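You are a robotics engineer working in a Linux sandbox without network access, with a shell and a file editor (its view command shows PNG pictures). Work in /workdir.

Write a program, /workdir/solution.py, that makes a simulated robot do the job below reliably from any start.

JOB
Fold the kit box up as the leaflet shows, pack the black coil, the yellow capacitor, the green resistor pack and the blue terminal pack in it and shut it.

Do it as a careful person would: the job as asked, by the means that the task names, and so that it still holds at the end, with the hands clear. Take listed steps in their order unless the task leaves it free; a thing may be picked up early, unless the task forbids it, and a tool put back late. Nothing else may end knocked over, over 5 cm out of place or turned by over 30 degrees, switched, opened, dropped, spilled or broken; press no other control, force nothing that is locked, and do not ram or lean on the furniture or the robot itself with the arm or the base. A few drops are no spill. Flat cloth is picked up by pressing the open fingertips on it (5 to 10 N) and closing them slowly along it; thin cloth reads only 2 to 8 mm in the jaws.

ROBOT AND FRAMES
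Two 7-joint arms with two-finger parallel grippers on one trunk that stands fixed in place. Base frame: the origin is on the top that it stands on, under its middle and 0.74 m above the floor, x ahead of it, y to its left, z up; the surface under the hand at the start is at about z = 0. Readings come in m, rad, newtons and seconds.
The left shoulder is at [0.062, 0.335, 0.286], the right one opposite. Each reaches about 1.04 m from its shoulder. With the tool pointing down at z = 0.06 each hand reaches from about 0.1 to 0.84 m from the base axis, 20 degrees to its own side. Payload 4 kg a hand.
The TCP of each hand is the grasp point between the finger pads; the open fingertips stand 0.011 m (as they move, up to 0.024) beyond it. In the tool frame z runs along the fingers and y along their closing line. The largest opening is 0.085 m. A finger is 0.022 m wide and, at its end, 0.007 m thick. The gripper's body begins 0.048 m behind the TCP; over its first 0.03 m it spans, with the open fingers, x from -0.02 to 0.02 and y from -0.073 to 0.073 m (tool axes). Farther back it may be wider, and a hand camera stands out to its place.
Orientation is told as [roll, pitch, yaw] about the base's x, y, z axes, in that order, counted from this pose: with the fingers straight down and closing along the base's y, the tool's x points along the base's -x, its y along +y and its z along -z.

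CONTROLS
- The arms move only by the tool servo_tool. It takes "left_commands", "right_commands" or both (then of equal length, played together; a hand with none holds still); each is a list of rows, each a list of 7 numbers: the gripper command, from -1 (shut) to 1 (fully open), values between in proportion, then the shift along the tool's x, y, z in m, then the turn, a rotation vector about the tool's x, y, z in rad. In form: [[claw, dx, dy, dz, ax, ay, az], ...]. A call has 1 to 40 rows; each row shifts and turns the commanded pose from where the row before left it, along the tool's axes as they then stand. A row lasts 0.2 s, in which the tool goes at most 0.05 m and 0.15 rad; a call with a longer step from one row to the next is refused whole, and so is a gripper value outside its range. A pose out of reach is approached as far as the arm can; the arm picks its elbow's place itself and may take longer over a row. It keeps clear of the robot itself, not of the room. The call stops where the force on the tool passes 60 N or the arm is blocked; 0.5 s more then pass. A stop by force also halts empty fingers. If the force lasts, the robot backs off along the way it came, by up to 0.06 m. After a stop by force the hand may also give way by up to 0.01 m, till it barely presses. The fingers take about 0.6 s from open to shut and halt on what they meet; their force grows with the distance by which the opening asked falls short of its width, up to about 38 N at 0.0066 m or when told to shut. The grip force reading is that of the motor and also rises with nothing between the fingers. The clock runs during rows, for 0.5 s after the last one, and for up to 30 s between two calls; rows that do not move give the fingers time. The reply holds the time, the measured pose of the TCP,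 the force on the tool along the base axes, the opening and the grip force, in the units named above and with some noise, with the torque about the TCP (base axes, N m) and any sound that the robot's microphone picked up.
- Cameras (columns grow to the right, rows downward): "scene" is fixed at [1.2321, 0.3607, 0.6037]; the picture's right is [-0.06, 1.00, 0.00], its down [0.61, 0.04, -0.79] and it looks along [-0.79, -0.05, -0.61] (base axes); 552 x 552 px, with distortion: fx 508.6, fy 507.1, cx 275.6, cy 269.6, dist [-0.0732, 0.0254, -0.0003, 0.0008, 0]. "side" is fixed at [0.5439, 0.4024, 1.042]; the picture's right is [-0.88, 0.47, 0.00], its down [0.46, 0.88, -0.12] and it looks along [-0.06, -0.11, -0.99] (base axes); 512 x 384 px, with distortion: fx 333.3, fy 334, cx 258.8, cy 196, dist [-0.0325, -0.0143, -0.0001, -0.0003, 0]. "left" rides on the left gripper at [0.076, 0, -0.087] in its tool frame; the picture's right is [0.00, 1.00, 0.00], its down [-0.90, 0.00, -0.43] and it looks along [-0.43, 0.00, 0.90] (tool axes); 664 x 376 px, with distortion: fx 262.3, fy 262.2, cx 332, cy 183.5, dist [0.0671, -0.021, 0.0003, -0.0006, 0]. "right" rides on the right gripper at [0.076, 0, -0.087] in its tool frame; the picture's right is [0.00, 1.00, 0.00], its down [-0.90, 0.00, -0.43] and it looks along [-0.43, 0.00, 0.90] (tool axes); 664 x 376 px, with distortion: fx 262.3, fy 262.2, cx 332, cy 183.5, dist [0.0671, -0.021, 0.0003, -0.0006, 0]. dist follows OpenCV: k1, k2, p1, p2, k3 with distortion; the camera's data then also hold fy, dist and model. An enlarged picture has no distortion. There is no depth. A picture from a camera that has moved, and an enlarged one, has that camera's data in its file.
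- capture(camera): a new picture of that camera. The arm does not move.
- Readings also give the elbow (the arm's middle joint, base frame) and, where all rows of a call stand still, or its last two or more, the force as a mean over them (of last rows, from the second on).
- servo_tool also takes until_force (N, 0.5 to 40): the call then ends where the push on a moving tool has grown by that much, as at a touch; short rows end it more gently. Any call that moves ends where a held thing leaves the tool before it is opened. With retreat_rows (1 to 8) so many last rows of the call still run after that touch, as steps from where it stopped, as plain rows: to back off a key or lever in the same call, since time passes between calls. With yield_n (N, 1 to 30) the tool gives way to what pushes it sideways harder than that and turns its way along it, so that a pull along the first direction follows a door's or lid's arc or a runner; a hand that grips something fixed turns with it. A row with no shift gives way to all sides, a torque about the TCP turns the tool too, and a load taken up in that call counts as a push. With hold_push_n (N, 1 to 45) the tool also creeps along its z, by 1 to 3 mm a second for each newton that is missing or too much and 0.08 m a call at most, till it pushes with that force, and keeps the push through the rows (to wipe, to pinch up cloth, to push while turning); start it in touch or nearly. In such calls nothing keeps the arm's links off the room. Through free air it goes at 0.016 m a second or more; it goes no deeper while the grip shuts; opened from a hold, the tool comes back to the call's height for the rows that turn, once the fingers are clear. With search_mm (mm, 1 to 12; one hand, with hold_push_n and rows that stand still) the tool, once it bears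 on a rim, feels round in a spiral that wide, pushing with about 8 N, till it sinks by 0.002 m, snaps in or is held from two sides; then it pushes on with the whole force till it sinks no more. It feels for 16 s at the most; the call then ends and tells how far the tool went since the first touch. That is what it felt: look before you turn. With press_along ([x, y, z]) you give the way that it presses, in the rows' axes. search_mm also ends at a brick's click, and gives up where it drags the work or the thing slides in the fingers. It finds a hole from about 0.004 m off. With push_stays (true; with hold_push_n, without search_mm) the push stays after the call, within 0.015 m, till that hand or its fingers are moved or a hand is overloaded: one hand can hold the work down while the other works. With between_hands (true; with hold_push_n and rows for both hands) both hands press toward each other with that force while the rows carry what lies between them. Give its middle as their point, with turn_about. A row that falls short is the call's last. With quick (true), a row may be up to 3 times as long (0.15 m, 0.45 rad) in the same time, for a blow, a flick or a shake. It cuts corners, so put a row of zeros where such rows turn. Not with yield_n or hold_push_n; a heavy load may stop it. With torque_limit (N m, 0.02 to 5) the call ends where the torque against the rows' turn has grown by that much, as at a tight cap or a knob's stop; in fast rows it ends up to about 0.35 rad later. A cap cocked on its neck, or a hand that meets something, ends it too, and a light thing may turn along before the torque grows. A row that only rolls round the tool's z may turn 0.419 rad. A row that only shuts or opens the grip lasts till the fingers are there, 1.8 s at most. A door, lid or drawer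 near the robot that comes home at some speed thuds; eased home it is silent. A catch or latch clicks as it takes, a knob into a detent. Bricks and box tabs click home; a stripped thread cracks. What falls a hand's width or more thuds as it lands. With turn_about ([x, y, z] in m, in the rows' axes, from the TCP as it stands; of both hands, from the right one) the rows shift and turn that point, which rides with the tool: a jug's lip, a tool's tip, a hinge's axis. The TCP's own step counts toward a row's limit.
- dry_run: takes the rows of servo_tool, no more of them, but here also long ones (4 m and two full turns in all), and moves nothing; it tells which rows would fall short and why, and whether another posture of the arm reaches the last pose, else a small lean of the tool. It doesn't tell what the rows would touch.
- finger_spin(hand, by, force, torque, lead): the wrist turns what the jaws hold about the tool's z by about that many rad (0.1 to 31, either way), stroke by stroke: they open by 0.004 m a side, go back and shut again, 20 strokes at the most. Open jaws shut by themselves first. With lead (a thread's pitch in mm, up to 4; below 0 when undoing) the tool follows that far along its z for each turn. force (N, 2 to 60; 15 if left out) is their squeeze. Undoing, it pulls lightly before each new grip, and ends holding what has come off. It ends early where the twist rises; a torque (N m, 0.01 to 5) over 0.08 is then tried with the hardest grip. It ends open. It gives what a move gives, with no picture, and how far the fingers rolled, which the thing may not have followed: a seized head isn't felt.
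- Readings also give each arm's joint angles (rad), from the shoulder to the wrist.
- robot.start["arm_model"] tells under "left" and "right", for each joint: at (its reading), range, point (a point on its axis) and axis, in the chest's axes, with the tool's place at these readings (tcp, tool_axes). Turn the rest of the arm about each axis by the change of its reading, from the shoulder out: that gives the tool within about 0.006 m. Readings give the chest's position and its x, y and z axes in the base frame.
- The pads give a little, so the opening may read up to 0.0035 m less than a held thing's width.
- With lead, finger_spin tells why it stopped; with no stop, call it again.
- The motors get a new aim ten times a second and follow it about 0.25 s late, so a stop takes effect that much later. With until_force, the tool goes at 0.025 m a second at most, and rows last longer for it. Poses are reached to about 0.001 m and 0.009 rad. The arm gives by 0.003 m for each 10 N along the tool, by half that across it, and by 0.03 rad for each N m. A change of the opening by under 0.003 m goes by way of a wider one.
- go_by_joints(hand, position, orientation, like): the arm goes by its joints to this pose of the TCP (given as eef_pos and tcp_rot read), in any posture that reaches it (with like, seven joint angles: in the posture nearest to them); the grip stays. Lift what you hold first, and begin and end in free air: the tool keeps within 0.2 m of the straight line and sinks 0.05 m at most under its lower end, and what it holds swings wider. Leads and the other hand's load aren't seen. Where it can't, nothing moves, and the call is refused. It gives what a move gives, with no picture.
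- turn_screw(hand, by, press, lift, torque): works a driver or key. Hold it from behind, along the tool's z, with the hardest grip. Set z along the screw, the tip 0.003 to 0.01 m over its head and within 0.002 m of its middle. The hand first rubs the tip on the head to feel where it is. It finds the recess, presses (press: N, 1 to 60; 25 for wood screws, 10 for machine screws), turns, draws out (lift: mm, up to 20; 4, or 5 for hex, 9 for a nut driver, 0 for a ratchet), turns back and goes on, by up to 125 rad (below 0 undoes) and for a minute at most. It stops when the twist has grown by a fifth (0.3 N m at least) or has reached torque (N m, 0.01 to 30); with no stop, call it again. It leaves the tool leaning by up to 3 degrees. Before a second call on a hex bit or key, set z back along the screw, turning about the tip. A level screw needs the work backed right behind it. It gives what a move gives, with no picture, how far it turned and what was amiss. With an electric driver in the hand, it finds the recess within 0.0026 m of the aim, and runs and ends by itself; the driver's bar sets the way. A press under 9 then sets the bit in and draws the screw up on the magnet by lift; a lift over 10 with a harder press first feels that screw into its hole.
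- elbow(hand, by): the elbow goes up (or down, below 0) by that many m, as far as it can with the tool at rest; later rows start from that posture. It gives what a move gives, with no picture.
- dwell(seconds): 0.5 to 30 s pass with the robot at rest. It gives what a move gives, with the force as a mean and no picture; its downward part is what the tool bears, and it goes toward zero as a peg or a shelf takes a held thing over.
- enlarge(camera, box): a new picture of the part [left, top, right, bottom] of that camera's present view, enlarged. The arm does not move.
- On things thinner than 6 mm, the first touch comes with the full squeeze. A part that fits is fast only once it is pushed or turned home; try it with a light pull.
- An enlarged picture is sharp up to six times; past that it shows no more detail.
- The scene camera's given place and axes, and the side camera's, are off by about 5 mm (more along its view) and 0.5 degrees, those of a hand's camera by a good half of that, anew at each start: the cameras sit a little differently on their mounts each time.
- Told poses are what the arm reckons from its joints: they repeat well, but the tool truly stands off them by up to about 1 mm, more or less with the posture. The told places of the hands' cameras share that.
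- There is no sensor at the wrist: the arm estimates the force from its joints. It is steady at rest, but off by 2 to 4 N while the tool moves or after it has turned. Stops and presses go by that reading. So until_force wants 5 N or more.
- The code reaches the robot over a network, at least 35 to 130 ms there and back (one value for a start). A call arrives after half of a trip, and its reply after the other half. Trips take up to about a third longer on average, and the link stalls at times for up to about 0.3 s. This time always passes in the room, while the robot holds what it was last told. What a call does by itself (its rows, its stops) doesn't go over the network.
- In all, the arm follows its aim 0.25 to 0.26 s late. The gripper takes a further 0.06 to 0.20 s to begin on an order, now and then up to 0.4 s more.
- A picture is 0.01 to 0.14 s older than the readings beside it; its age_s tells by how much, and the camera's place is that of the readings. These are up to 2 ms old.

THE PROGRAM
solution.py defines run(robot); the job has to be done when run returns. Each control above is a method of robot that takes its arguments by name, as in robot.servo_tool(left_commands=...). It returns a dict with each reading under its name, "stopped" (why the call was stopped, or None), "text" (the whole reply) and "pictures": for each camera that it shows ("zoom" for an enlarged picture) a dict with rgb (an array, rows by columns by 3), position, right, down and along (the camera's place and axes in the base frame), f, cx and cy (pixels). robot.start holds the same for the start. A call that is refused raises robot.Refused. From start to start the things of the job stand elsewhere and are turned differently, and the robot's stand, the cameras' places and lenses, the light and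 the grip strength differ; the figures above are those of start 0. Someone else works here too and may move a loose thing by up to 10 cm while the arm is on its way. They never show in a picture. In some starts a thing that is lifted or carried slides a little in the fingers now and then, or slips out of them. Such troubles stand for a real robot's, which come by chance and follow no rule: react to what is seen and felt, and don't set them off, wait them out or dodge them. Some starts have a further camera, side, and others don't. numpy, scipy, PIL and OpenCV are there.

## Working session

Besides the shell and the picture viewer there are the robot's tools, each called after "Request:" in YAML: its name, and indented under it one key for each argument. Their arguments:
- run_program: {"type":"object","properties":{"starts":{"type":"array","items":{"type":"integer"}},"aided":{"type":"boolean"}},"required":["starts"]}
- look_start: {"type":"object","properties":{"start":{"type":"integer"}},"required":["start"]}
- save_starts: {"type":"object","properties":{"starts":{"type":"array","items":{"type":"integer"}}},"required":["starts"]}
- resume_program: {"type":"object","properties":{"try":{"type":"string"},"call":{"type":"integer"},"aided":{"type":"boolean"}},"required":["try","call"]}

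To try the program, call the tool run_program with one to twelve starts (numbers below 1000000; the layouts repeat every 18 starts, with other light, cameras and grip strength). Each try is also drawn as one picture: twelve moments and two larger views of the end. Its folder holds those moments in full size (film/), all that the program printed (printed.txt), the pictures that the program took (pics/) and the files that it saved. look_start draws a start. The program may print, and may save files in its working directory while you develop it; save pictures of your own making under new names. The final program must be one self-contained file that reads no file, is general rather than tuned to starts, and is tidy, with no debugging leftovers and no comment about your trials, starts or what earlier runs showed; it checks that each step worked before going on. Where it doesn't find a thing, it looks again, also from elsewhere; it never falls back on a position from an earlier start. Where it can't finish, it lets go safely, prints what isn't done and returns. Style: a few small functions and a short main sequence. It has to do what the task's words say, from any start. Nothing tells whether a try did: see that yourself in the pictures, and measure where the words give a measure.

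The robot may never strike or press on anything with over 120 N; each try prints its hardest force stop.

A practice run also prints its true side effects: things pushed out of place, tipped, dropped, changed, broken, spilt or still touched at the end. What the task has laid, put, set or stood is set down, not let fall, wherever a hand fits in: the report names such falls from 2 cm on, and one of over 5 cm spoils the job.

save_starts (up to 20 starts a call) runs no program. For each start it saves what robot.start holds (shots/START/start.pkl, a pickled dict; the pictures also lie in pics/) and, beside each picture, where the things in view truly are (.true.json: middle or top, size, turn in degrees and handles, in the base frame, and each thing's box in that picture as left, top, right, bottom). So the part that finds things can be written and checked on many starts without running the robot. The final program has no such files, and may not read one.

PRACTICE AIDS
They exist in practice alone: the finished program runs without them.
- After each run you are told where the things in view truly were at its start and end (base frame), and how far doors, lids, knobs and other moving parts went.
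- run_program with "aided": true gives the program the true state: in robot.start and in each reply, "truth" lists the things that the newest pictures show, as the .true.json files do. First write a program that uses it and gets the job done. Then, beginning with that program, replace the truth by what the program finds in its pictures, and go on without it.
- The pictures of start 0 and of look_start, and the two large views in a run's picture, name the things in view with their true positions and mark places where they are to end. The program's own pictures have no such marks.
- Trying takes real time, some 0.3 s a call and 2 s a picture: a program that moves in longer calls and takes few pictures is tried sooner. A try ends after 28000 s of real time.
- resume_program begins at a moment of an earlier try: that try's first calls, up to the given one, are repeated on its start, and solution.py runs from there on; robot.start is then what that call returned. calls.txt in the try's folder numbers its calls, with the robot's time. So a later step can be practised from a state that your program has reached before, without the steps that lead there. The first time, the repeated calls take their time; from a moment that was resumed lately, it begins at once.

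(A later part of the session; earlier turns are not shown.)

Request:
run_program:
  starts: [410,399,413,405,396,428,397,400]

```text
start 410: the program ran to its end; ended at 477 s after 259 calls; force stops 0; side effects: none; picture: runs/065_start410/film.png
truly, at the start (base frame, m): kit box middle [0.225, 0.102, 0.002], turned -4.0 degrees; black coil middle [0.195, -0.278, 0.011], turned 140.0 degrees; kit box inside top [0.225, 0.104, 0.003], turned -4.0 degrees; yellow capacitor middle [0.032, -0.225, 0.011], turned -175.0 degrees; green resistor pack middle [0.287, -0.277, 0.009], turned -53.0 degrees; blue terminal pack middle [0.049, -0.144, 0.011], turned -24.0 degrees; kit box right front ear middle [0.329, -0.023, 0.002], turned to -0.0 degrees (shut 90.0, open 0.0); kit box right side middle [0.337, 0.094, 0.002], turned to 0.0 degrees (shut 90.0, open 0.0); kit box front wall middle [0.217, -0.015, 0.002], turned to -0.0 degrees (shut 90.0, open 0.0); kit box wall top middle [0.215, -0.044, 0.002], turned to -0.0 degrees (shut 90.0, open 0.0); kit box inner wall middle [0.213, -0.072, 0.002], turned to 0.0 degrees (shut 90.0, open 0.0); kit box right back ear middle [0.344, 0.211, 0.002], turned to 0.0 degrees (shut 90.0, open 0.0); kit box left front ear middle [0.105, -0.008, 0.002], turned to -0.0 degrees (shut 90.0, open 0.0); kit box back wall middle [0.233, 0.219, 0.002], turned to -0.0 degrees (shut 90.0, open 0.0); kit box left side middle [0.113, 0.109, 0.002], turned to 0.0 degrees (shut 90.0, open 0.0); kit box right lid wing middle [0.342, 0.327, 0.002], turned to 0.0 degrees (shut 90.0, open 0.0)
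truly, at the end (base frame, m): kit box middle [0.309, 0.023, 0.002], turned 54.0 degrees; black coil middle [0.301, 0.078, 0.014], turned 37.0 degrees; kit box inside top [0.307, 0.024, 0.003], turned 54.0 degrees; yellow capacitor middle [0.032, -0.225, 0.011], turned -175.0 degrees; green resistor pack middle [0.33, -0.404, 0.009], turned -59.0 degrees; blue terminal pack middle [0.049, -0.144, 0.011], turned -24.0 degrees; kit box left side middle [0.258, -0.047, 0.027], turned to 88.8 degrees (shut 90.0, open 0.0); kit box left lid wing middle [0.106, 0.053, 0.107], turned to 50.3 degrees (shut 90.0, open 0.0); kit box left back ear middle [0.2, 0.029, 0.028], turned to 83.7 degrees (shut 90.0, open 0.0); kit box left front ear middle [0.347, -0.075, 0.028], turned to 89.6 degrees (shut 90.0, open 0.0); kit box back wall middle [0.217, 0.089, 0.016], turned to 33.1 degrees (shut 90.0, open 0.0); kit box lid middle [0.154, 0.135, 0.095], turned to 16.1 degrees (shut 90.0, open 0.0); leaflet middle [-0.236, 0.008, 0.133], turned 85.0 degrees; kit box wall top middle [0.381, -0.029, 0.053], turned to 81.4 degrees (shut 90.0, open 0.0); kit box inner wall middle [0.377, -0.026, 0.028], turned to 97.7 degrees (shut 90.0, open 0.0); kit box front wall middle [0.383, -0.031, 0.027], turned to 89.5 degrees (shut 90.0, open 0.0)
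truly, parts that move: kit box right front ear turns from 90 (shut) to 0 (open) degrees: -0 at the start, -12.9 to 112.3 on the way, 89.6 at the end; kit box right side turns from 90 (shut) to 0 (open) degrees: 0 at the start, -0.1 to 90.3 on the way, 88.8 at the end; kit box front wall turns from 90 (shut) to 0 (open) degrees: -0 at the start, -0 to 91.2 on the way, 89.5 at the end; kit box wall top turns from 90 (shut) to 0 (open) degrees: -0 at the start, -0.1 to 96.7 on the way, 81.4 at the end; kit box inner wall turns from 90 (shut) to 0 (open) degrees: 0 at the start, 0 to 108.5 on the way, 97.7 at the end; kit box right back ear turns from 90 (shut) to 0 (open) degrees: 0 at the start, -12.8 to 90 on the way, 84.1 at the end; kit box left front ear turns from 90 (shut) to 0 (open) degrees: -0 at the start, -14.8 to 108 on the way, 89.6 at the end; kit box back wall turns from 90 (shut) to 0 (open) degrees: -0 at the start, -6.6 to 33.1 on the way, 33.1 at the end
pack was broken off: the left hand cannot reach
Stopped: stopped in row 7 (left hand): the arm was blocked (arm near the other arm); the commanded pose is now the measured one. Not done: pack the parts, shut the box.

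start 399: the simulator could not run this start; take another

start 413: the program ran to its end; ended at 578 s after 339 calls; force stops 0; side effects: none; picture: runs/065_start413/film.png
truly, at the start (base frame, m): kit box middle [0.5, 0.187, 0.002], turned 58.0 degrees; black coil middle [0.738, 0.192, 0.011], turned -125.0 degrees; kit box inside top [0.499, 0.188, 0.003], turned 58.0 degrees; yellow capacitor middle [0.818, 0.229, 0.011], turned -68.0 degrees; green resistor pack middle [0.761, 0.088, 0.009], turned -79.0 degrees; blue terminal pack middle [0.835, 0.062, 0.011], turned 114.0 degrees; leaflet middle [0.34, -0.135, 0.133], turned -164.0 degrees; kit box right back ear middle [0.459, 0.343, 0.002], turned to 0.0 degrees (shut 90.0, open 0.0); kit box right lid wing middle [0.355, 0.395, 0.002], turned to 0.0 degrees (shut 90.0, open 0.0); kit box right side middle [0.559, 0.282, 0.002], turned to 0.0 degrees (shut 90.0, open 0.0); kit box back wall middle [0.4, 0.248, 0.002], turned to -0.0 degrees (shut 90.0, open 0.0); kit box left side middle [0.442, 0.091, 0.002], turned to 0.0 degrees (shut 90.0, open 0.0); kit box lid middle [0.305, 0.306, 0.002], turned to 0.0 degrees (shut 90.0, open 0.0); kit box left front ear middle [0.542, 0.03, 0.002], turned to -0.0 degrees (shut 90.0, open 0.0); kit box left back ear middle [0.342, 0.152, 0.002], turned to 0.0 degrees (shut 90.0, open 0.0); kit box right front ear middle [0.659, 0.221, 0.002], turned to -0.0 degrees (shut 90.0, open 0.0)
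truly, at the end (base frame, m): kit box middle [0.418, 0.214, 0.002], turned 90.0 degrees; black coil middle [0.38, 0.254, 0.014], turned -163.0 degrees; kit box inside top [0.417, 0.214, 0.003], turned 90.0 degrees; yellow capacitor middle [0.46, 0.174, 0.014], turned -134.0 degrees; green resistor pack middle [0.386, 0.182, 0.012], turned 45.0 degrees; blue terminal pack middle [0.454, 0.251, 0.014], turned -135.0 degrees; kit box right side middle [0.418, 0.301, 0.027], turned to 88.8 degrees (shut 90.0, open 0.0); kit box left side middle [0.419, 0.127, 0.027], turned to 88.8 degrees (shut 90.0, open 0.0); kit box right front ear middle [0.506, 0.272, 0.028], turned to 89.6 degrees (shut 90.0, open 0.0); kit box left front ear middle [0.507, 0.157, 0.028], turned to 89.6 degrees (shut 90.0, open 0.0); kit box right back ear middle [0.327, 0.272, 0.028], turned to 83.7 degrees (shut 90.0, open 0.0); kit box left back ear middle [0.328, 0.155, 0.028], turned to 85.6 degrees (shut 90.0, open 0.0); kit box wall top middle [0.507, 0.214, 0.053], turned to 81.7 degrees (shut 90.0, open 0.0); kit box inner wall middle [0.503, 0.214, 0.028], turned to 97.4 degrees (shut 90.0, open 0.0); kit box front wall middle [0.51, 0.214, 0.027], turned to 89.5 degrees (shut 90.0, open 0.0); kit box back wall middle [0.301, 0.213, 0.002], turned to 0.0 degrees (shut 90.0, open 0.0)
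truly, parts that move: kit box right back ear turns from 90 (shut) to 0 (open) degrees: 0 at the start, -10.4 to 84.4 on the way, 83.7 at the end; kit box right lid wing turns from 90 (shut) to 0 (open) degrees: 0 at the start, -2.3 to 2.9 on the way, 0.9 at the end; kit box right side turns from 90 (shut) to 0 (open) degrees: 0 at the start, 0 to 90.7 on the way, 88.8 at the end; kit box back wall turns from 90 (shut) to 0 (open) degrees: -0 at the start, -12.7 to 7 on the way, 0 at the end; kit box left side turns from 90 (shut) to 0 (open) degrees: 0 at the start, 0 to 90.2 on the way, 88.8 at the end; kit box lid turns from 90 (shut) to 0 (open) degrees: 0 at the start, -5.6 to 4.4 on the way, -0 at the end; kit box left front ear turns from 90 (shut) to 0 (open) degrees: -0 at the start, -10.1 to 109 on the way, 89.6 at the end; kit box left back ear turns from 90 (shut) to 0 (open) degrees: 0 at the start, -10.1 to 89.6 on the way, 85.6 at the end
crease_lid was broken off: the left hand cannot reach
Stopped: these creases are not folded: back, lid, left_wing. Not done: shut the box.

start 405: the program ran to its end; ended at 514 s after 300 calls; force stops 0; side effects: none; picture: runs/065_start405/film.png
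truly, at the start (base frame, m): kit box middle [0.309, 0.172, 0.002], turned 78.0 degrees; black coil middle [0.683, 0.205, 0.011], turned 141.0 degrees; kit box inside top [0.307, 0.172, 0.003], turned 78.0 degrees; yellow capacitor middle [0.596, 0.213, 0.011], turned 49.0 degrees; green resistor pack middle [0.788, 0.245, 0.009], turned 19.0 degrees; blue terminal pack middle [0.797, 0.158, 0.011], turned 137.0 degrees; leaflet middle [0.403, -0.103, 0.133], turned 179.0 degrees; kit box left front ear middle [0.401, 0.038, 0.002], turned to -0.0 degrees (shut 90.0, open 0.0); kit box left side middle [0.286, 0.062, 0.002], turned to 0.0 degrees (shut 90.0, open 0.0); kit box front wall middle [0.424, 0.147, 0.002], turned to -0.0 degrees (shut 90.0, open 0.0); kit box wall top middle [0.452, 0.141, 0.002], turned to -0.0 degrees (shut 90.0, open 0.0); kit box inner wall middle [0.48, 0.135, 0.002], turned to 0.0 degrees (shut 90.0, open 0.0); kit box left back ear middle [0.172, 0.086, 0.002], turned to 0.0 degrees (shut 90.0, open 0.0); kit box right front ear middle [0.447, 0.257, 0.002], turned to -0.0 degrees (shut 90.0, open 0.0); kit box back wall middle [0.194, 0.196, 0.002], turned to -0.0 degrees (shut 90.0, open 0.0); kit box right side middle [0.332, 0.281, 0.002], turned to 0.0 degrees (shut 90.0, open 0.0)
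truly, at the end (base frame, m): kit box middle [0.427, 0.202, 0.002], turned 88.0 degrees; black coil middle [0.389, 0.243, 0.014], turned 105.0 degrees; kit box inside top [0.425, 0.202, 0.003], turned 88.0 degrees; yellow capacitor middle [0.467, 0.16, 0.014], turned -47.0 degrees; green resistor pack middle [0.391, 0.17, 0.012], turned 43.0 degrees; blue terminal pack middle [0.463, 0.236, 0.014], turned -137.0 degrees; kit box right lid wing middle [0.426, 0.285, 0.032], turned to 87.8 degrees (shut 90.0, open 0.0); kit box left lid wing middle [0.421, 0.12, 0.032], turned to 87.8 degrees (shut 90.0, open 0.0); kit box right side middle [0.43, 0.289, 0.027], turned to 89.3 degrees (shut 90.0, open 0.0); kit box left side middle [0.424, 0.116, 0.027], turned to 89.3 degrees (shut 90.0, open 0.0); kit box lid middle [0.42, 0.203, 0.052], turned to 92.1 degrees (shut 90.0, open 0.0); kit box left back ear middle [0.337, 0.147, 0.027], turned to 90.4 degrees (shut 90.0, open 0.0); kit box right front ear middle [0.517, 0.257, 0.027], turned to 89.6 degrees (shut 90.0, open 0.0); kit box right back ear middle [0.341, 0.263, 0.027], turned to 90.4 degrees (shut 90.0, open 0.0); kit box left front ear middle [0.513, 0.142, 0.027], turned to 89.6 degrees (shut 90.0, open 0.0); kit box wall top middle [0.515, 0.199, 0.053], turned to 84.2 degrees (shut 90.0, open 0.0)
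truly, parts that move: kit box left front ear turns from 90 (shut) to 0 (open) degrees: -0 at the start, -10.8 to 109 on the way, 89.6 at the end; kit box left side turns from 90 (shut) to 0 (open) degrees: 0 at the start, 0 to 90.6 on the way, 89.3 at the end; kit box front wall turns from 90 (shut) to 0 (open) degrees: -0 at the start, -0 to 91.2 on the way, 89.5 at the end; kit box wall top turns from 90 (shut) to 0 (open) degrees: -0 at the start, -0 to 97 on the way, 84.2 at the end; kit box inner wall turns from 90 (shut) to 0 (open) degrees: 0 at the start, 0 to 107.3 on the way, 94.9 at the end; kit box left back ear turns from 90 (shut) to 0 (open) degrees: 0 at the start, -10.8 to 90.4 on the way, 90.4 at the end; kit box right front ear turns from 90 (shut) to 0 (open) degrees: -0 at the start, -11.1 to 113.4 on the way, 89.6 at the end; kit box back wall turns from 90 (shut) to 0 (open) degrees: -0 at the start, -3.3 to 90.3 on the way, 88.2 at the end
put_aside was broken off: the black coil slipped out

start 396: the program ran to its end; ended at 450 s after 257 calls; force stops 0; side effects: none; picture: runs/065_start396/film.png
truly, at the start (base frame, m): kit box middle [0.441, 0.256, 0.002], turned 79.0 degrees; black coil middle [0.754, 0.173, 0.011], turned 13.0 degrees; kit box inside top [0.439, 0.256, 0.003], turned 79.0 degrees; yellow capacitor middle [0.563, 0.056, 0.011], turned 18.0 degrees; green resistor pack middle [0.832, 0.217, 0.009], turned -118.0 degrees; blue terminal pack middle [0.732, 0.311, 0.011], turned -125.0 degrees; leaflet middle [0.285, -0.081, 0.133], turned 171.0 degrees; kit box right side middle [0.461, 0.366, 0.002], turned to -0.0 degrees (shut 90.0, open 0.0); kit box left side middle [0.42, 0.146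, 0.002], turned to 0.0 degrees (shut 90.0, open 0.0); kit box right back ear middle [0.346, 0.387, 0.002], turned to 0.0 degrees (shut 90.0, open 0.0); kit box left back ear middle [0.305, 0.167, 0.002], turned to 0.0 degrees (shut 90.0, open 0.0); kit box right front ear middle [0.577, 0.344, 0.002], turned to -0.0 degrees (shut 90.0, open 0.0); kit box left front ear middle [0.536, 0.124, 0.002], turned to -0.0 degrees (shut 90.0, open 0.0); kit box back wall middle [0.325, 0.277, 0.002], turned to -0.0 degrees (shut 90.0, open 0.0); kit box right lid wing middle [0.231, 0.399, 0.002], turned to 0.0 degrees (shut 90.0, open 0.0); kit box front wall middle [0.556, 0.234, 0.002], turned to -0.0 degrees (shut 90.0, open 0.0)
truly, at the end (base frame, m): kit box middle [0.434, 0.202, 0.002], turned 87.0 degrees; black coil middle [0.396, 0.242, 0.014], turned -19.0 degrees; kit box inside top [0.432, 0.202, 0.003], turned 87.0 degrees; yellow capacitor middle [0.472, 0.162, 0.014], turned -46.0 degrees; green resistor pack middle [0.399, 0.17, 0.012], turned -48.0 degrees; blue terminal pack middle [0.473, 0.236, 0.014], turned -138.0 degrees; kit box left lid wing middle [0.426, 0.12, 0.033], turned to 87.8 degrees (shut 90.0, open 0.0); kit box right lid wing middle [0.434, 0.285, 0.033], turned to 87.8 degrees (shut 90.0, open 0.0); kit box left side middle [0.429, 0.115, 0.027], turned to 89.2 degrees (shut 90.0, open 0.0); kit box right side middle [0.438, 0.289, 0.027], turned to 89.2 degrees (shut 90.0, open 0.0); kit box lid middle [0.427, 0.202, 0.053], turned to 92.1 degrees (shut 90.0, open 0.0); kit box left back ear middle [0.343, 0.148, 0.027], turned to 90.1 degrees (shut 90.0, open 0.0); kit box right back ear middle [0.349, 0.265, 0.027], turned to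 90.1 degrees (shut 90.0, open 0.0); kit box left front ear middle [0.519, 0.14, 0.027], turned to 89.6 degrees (shut 90.0, open 0.0); kit box right front ear middle [0.525, 0.255, 0.027], turned to 89.6 degrees (shut 90.0, open 0.0); kit box wall top middle [0.522, 0.198, 0.053], turned to 81.5 degrees (shut 90.0, open 0.0)
truly, parts that move: kit box right side turns from 90 (shut) to 0 (open) degrees: -0 at the start, -0 to 90.3 on the way, 89.2 at the end; kit box left side turns from 90 (shut) to 0 (open) degrees: 0 at the start, 0 to 90.5 on the way, 89.2 at the end; kit box right back ear turns from 90 (shut) to 0 (open) degrees: 0 at the start, -10.8 to 90.1 on the way, 90.1 at the end; kit box left back ear turns from 90 (shut) to 0 (open) degrees: 0 at the start, -10.1 to 90.1 on the way, 90.1 at the end; kit box right front ear turns from 90 (shut) to 0 (open) degrees: -0 at the start, -10.9 to 112.1 on the way, 89.6 at the end; kit box left front ear turns from 90 (shut) to 0 (open) degrees: -0 at the start, -10.3 to 109.9 on the way, 89.6 at the end; kit box back wall turns from 90 (shut) to 0 (open) degrees: -0 at the start, -5.3 to 90.5 on the way, 87.9 at the end; kit box right lid wing turns from 90 (shut) to 0 (open) degrees: 0 at the start, -1.2 to 113.6 on the way, 87.8 at the end

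start 428: the program ran to its end; ended at 616 s after 347 calls; force stops 0; side effects: none; picture: runs/065_start428/film.png
truly, at the start (base frame, m): kit box middle [0.225, 0.102, 0.002], turned -4.0 degrees; black coil middle [0.195, -0.278, 0.011], turned 140.0 degrees; kit box inside top [0.225, 0.104, 0.003], turned -4.0 degrees; yellow capacitor middle [0.032, -0.225, 0.011], turned -175.0 degrees; green resistor pack middle [0.287, -0.277, 0.009], turned -53.0 degrees; blue terminal pack middle [0.049, -0.144, 0.011], turned -24.0 degrees; kit box right front ear middle [0.329, -0.023, 0.002], turned to -0.0 degrees (shut 90.0, open 0.0); kit box right side middle [0.337, 0.094, 0.002], turned to 0.0 degrees (shut 90.0, open 0.0); kit box wall top middle [0.215, -0.044, 0.002], turned to -0.0 degrees (shut 90.0, open 0.0); kit box front wall middle [0.217, -0.015, 0.002], turned to -0.0 degrees (shut 90.0, open 0.0); kit box inner wall middle [0.213, -0.072, 0.002], turned to 0.0 degrees (shut 90.0, open 0.0); kit box right back ear middle [0.344, 0.211, 0.002], turned to 0.0 degrees (shut 90.0, open 0.0); kit box left front ear middle [0.105, -0.008, 0.002], turned to -0.0 degrees (shut 90.0, open 0.0); kit box back wall middle [0.233, 0.219, 0.002], turned to -0.0 degrees (shut 90.0, open 0.0); kit box left side middle [0.113, 0.109, 0.002], turned to 0.0 degrees (shut 90.0, open 0.0); kit box left back ear middle [0.121, 0.226, 0.002], turned to 0.0 degrees (shut 90.0, open 0.0)
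truly, at the end (base frame, m): kit box middle [0.315, 0.015, 0.002], turned 55.0 degrees; black coil middle [0.307, 0.07, 0.014], turned 39.0 degrees; kit box inside top [0.314, 0.016, 0.003], turned 55.0 degrees; yellow capacitor middle [0.325, -0.043, 0.014], turned 99.0 degrees; green resistor pack middle [0.27, 0.006, 0.012], turned 9.0 degrees; blue terminal pack middle [0.365, 0.022, 0.014], turned 9.0 degrees; kit box right lid wing middle [0.362, 0.083, 0.033], turned to 87.8 degrees (shut 90.0, open 0.0); kit box wall top middle [0.387, -0.036, 0.053], turned to 81.7 degrees (shut 90.0, open 0.0); kit box left front ear middle [0.354, -0.083, 0.027], turned to 89.6 degrees (shut 90.0, open 0.0); kit box right side middle [0.365, 0.086, 0.027], turned to 89.2 degrees (shut 90.0, open 0.0); kit box left lid wing middle [0.266, -0.052, 0.033], turned to 87.8 degrees (shut 90.0, open 0.0); kit box left side middle [0.265, -0.056, 0.027], turned to 89.2 degrees (shut 90.0, open 0.0); kit box lid middle [0.311, 0.018, 0.053], turned to 90.0 degrees (shut 90.0, open 0.0); kit box lid flap middle [0.381, -0.032, 0.032], turned to 90.2 degrees (shut 90.0, open 0.0); kit box right back ear middle [0.277, 0.114, 0.027], turned to 89.6 degrees (shut 90.0, open 0.0); kit box inner wall middle [0.384, -0.034, 0.028], turned to 97.4 degrees (shut 90.0, open 0.0)
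truly, parts that move: kit box right front ear turns from 90 (shut) to 0 (open) degrees: -0 at the start, -12.1 to 114.2 on the way, 89.6 at the end; kit box right side turns from 90 (shut) to 0 (open) degrees: 0 at the start, -0.1 to 90.3 on the way, 89.2 at the end; kit box wall top turns from 90 (shut) to 0 (open) degrees: -0 at the start, -0.1 to 97 on the way, 81.7 at the end; kit box front wall turns from 90 (shut) to 0 (open) degrees: -0 at the start, -0 to 91.2 on the way, 89.5 at the end; kit box inner wall turns from 90 (shut) to 0 (open) degrees: 0 at the start, 0 to 109.3 on the way, 97.4 at the end; kit box right back ear turns from 90 (shut) to 0 (open) degrees: 0 at the start, -12.1 to 90.1 on the way, 89.6 at the end; kit box left front ear turns from 90 (shut) to 0 (open) degrees: -0 at the start, -14.6 to 109.5 on the way, 89.6 at the end; kit box back wall turns from 90 (shut) to 0 (open) degrees: -0 at the start, -5.8 to 90.5 on the way, 89.9 at the end

start 397: the program ran to its end; ended at 482 s after 281 calls; force stops 0; side effects: none; picture: runs/065_start397/film.png
truly, at the start (base frame, m): kit box middle [0.549, 0.078, 0.002], turned 81.0 degrees; black coil middle [0.891, 0.221, 0.011], turned 21.0 degrees; kit box inside top [0.547, 0.078, 0.003], turned 81.0 degrees; yellow capacitor middle [0.579, 0.272, 0.011], turned 99.0 degrees; green resistor pack middle [0.716, 0.324, 0.009], turned -76.0 degrees; blue terminal pack middle [0.793, 0.225, 0.011], turned -70.0 degrees; kit box right back ear middle [0.452, 0.207, 0.002], turned to 0.0 degrees (shut 90.0, open 0.0); kit box right side middle [0.568, 0.188, 0.002], turned to 0.0 degrees (shut 90.0, open 0.0); leaflet middle [0.438, -0.198, 0.133], turned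 162.0 degrees; kit box right lid wing middle [0.336, 0.217, 0.002], turned to 0.0 degrees (shut 90.0, open 0.0); kit box left back ear middle [0.416, -0.014, 0.002], turned to 0.0 degrees (shut 90.0, open 0.0); kit box left lid wing middle [0.303, 0.015, 0.002], turned to 0.0 degrees (shut 90.0, open 0.0); kit box right front ear middle [0.683, 0.169, 0.002], turned to -0.0 degrees (shut 90.0, open 0.0); kit box back wall middle [0.433, 0.097, 0.002], turned to -0.0 degrees (shut 90.0, open 0.0); kit box lid middle [0.323, 0.115, 0.002], turned to 0.0 degrees (shut 90.0, open 0.0); kit box left side middle [0.531, -0.033, 0.002], turned to 0.0 degrees (shut 90.0, open 0.0)
truly, at the end (base frame, m): kit box middle [0.455, 0.156, 0.002], turned 87.0 degrees; black coil middle [0.418, 0.198, 0.014], turned -19.0 degrees; kit box inside top [0.453, 0.156, 0.003], turned 87.0 degrees; yellow capacitor middle [0.491, 0.115, 0.014], turned 132.0 degrees; green resistor pack middle [0.418, 0.126, 0.012], turned 41.0 degrees; blue terminal pack middle [0.491, 0.188, 0.014], turned 42.0 degrees; kit box right lid wing middle [0.457, 0.239, 0.033], turned to 87.8 degrees (shut 90.0, open 0.0); kit box left lid wing middle [0.446, 0.074, 0.033], turned to 87.8 degrees (shut 90.0, open 0.0); kit box right side middle [0.46, 0.243, 0.027], turned to 89.2 degrees (shut 90.0, open 0.0); kit box left side middle [0.45, 0.069, 0.027], turned to 89.2 degrees (shut 90.0, open 0.0); kit box lid middle [0.448, 0.157, 0.053], turned to 92.2 degrees (shut 90.0, open 0.0); kit box right back ear middle [0.37, 0.22, 0.027], turned to 89.6 degrees (shut 90.0, open 0.0); kit box left back ear middle [0.363, 0.103, 0.027], turned to 89.6 degrees (shut 90.0, open 0.0); kit box right front ear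 middle [0.547, 0.208, 0.027], turned to 89.6 degrees (shut 90.0, open 0.0); kit box left front ear middle [0.54, 0.093, 0.027], turned to 89.6 degrees (shut 90.0, open 0.0); kit box wall top middle [0.543, 0.151, 0.053], turned to 80.8 degrees (shut 90.0, open 0.0)
truly, parts that move: kit box right back ear turns from 90 (shut) to 0 (open) degrees: 0 at the start, -11.4 to 90 on the way, 89.6 at the end; kit box right side turns from 90 (shut) to 0 (open) degrees: 0 at the start, 0 to 90.1 on the way, 89.2 at the end; kit box right lid wing turns from 90 (shut) to 0 (open) degrees: 0 at the start, -0.1 to 113.4 on the way, 87.8 at the end; kit box left back ear turns from 90 (shut) to 0 (open) degrees: 0 at the start, -11 to 90 on the way, 89.6 at the end; kit box left lid wing turns from 90 (shut) to 0 (open) degrees: 0 at the start, 0 to 106.7 on the way, 87.8 at the end; kit box right front ear turns from 90 (shut) to 0 (open) degrees: -0 at the start, -11.5 to 112 on the way, 89.6 at the end; kit box back wall turns from 90 (shut) to 0 (open) degrees: -0 at the start, -7.3 to 90.5 on the way, 87.7 at the end; kit box lid turns from 90 (shut) to 0 (open) degrees: 0 at the start, -0.1 to 92.2 on the way, 92.2 at the end

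start 400: the program ran to its end; ended at 577 s after 354 calls; force stops 0; side effects: none; picture: runs/065_start400/film.png
truly, at the start (base frame, m): kit box middle [0.482, 0.212, 0.002], turned 77.0 degrees; black coil middle [0.652, 0.359, 0.011], turned 101.0 degrees; kit box inside top [0.48, 0.212, 0.003], turned 77.0 degrees; yellow capacitor middle [0.724, 0.289, 0.011], turned -51.0 degrees; green resistor pack middle [0.765, 0.186, 0.009], turned 142.0 degrees; blue terminal pack middle [0.908, 0.165, 0.011], turned -5.0 degrees; leaflet middle [0.403, -0.131, 0.133], turned 167.0 degrees; kit box left side middle [0.457, 0.102, 0.002], turned to 0.0 degrees (shut 90.0, open 0.0); kit box right side middle [0.507, 0.321, 0.002], turned to 0.0 degrees (shut 90.0, open 0.0); kit box left back ear middle [0.343, 0.129, 0.002], turned to 0.0 degrees (shut 90.0, open 0.0); kit box right back ear middle [0.393, 0.347, 0.002], turned to 0.0 degrees (shut 90.0, open 0.0); kit box left front ear middle [0.571, 0.076, 0.002], turned to -0.0 degrees (shut 90.0, open 0.0); kit box right front ear middle [0.621, 0.295, 0.002], turned to -0.0 degrees (shut 90.0, open 0.0); kit box left lid wing middle [0.232, 0.164, 0.002], turned to 0.0 degrees (shut 90.0, open 0.0); kit box back wall middle [0.368, 0.238, 0.002], turned to -0.0 degrees (shut 90.0, open 0.0); kit box right lid wing middle [0.278, 0.363, 0.002], turned to 0.0 degrees (shut 90.0, open 0.0)
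truly, at the end (base frame, m): kit box middle [0.461, 0.181, 0.002], turned 85.0 degrees; black coil middle [0.425, 0.222, 0.014], turned 40.0 degrees; kit box inside top [0.459, 0.181, 0.003], turned 85.0 degrees; yellow capacitor middle [0.498, 0.139, 0.014], turned -50.0 degrees; green resistor pack middle [0.425, 0.149, 0.012], turned -140.0 degrees; blue terminal pack middle [0.5, 0.214, 0.014], turned 41.0 degrees; kit box left lid wing middle [0.451, 0.099, 0.033], turned to 87.8 degrees (shut 90.0, open 0.0); kit box right lid wing middle [0.464, 0.264, 0.033], turned to 87.8 degrees (shut 90.0, open 0.0); kit box right side middle [0.468, 0.268, 0.027], turned to 89.2 degrees (shut 90.0, open 0.0); kit box left side middle [0.454, 0.095, 0.027], turned to 89.2 degrees (shut 90.0, open 0.0); kit box lid middle [0.454, 0.182, 0.053], turned to 92.1 degrees (shut 90.0, open 0.0); kit box left back ear middle [0.369, 0.13, 0.027], turned to 90.1 degrees (shut 90.0, open 0.0); kit box right back ear middle [0.378, 0.246, 0.027], turned to 90.1 degrees (shut 90.0, open 0.0); kit box right front ear middle [0.554, 0.231, 0.027], turned to 89.6 degrees (shut 90.0, open 0.0); kit box left front ear middle [0.545, 0.117, 0.027], turned to 89.6 degrees (shut 90.0, open 0.0); kit box wall top middle [0.549, 0.174, 0.053], turned to 80.7 degrees (shut 90.0, open 0.0)
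truly, parts that move: kit box left side turns from 90 (shut) to 0 (open) degrees: 0 at the start, 0 to 90.6 on the way, 89.2 at the end; kit box right side turns from 90 (shut) to 0 (open) degrees: 0 at the start, 0 to 90.7 on the way, 89.2 at the end; kit box left back ear turns from 90 (shut) to 0 (open) degrees: 0 at the start, -10.3 to 90.1 on the way, 90.1 at the end; kit box right back ear turns from 90 (shut) to 0 (open) degrees: 0 at the start, -10.3 to 90.1 on the way, 90.1 at the end; kit box left front ear turns from 90 (shut) to 0 (open) degrees: -0 at the start, -10.4 to 110.7 on the way, 89.6 at the end; kit box right front ear turns from 90 (shut) to 0 (open) degrees: -0 at the start, -10.4 to 112.6 on the way, 89.6 at the end; kit box left lid wing turns from 90 (shut) to 0 (open) degrees: 0 at the start, 0 to 110.2 on the way, 87.8 at the end; kit box back wall turns from 90 (shut) to 0 (open) degrees: -0 at the start, -5.9 to 90.5 on the way, 87.8 at the end
put_aside was broken off: the yellow capacitor slipped out
pack was broken off: the black coil slipped out
```

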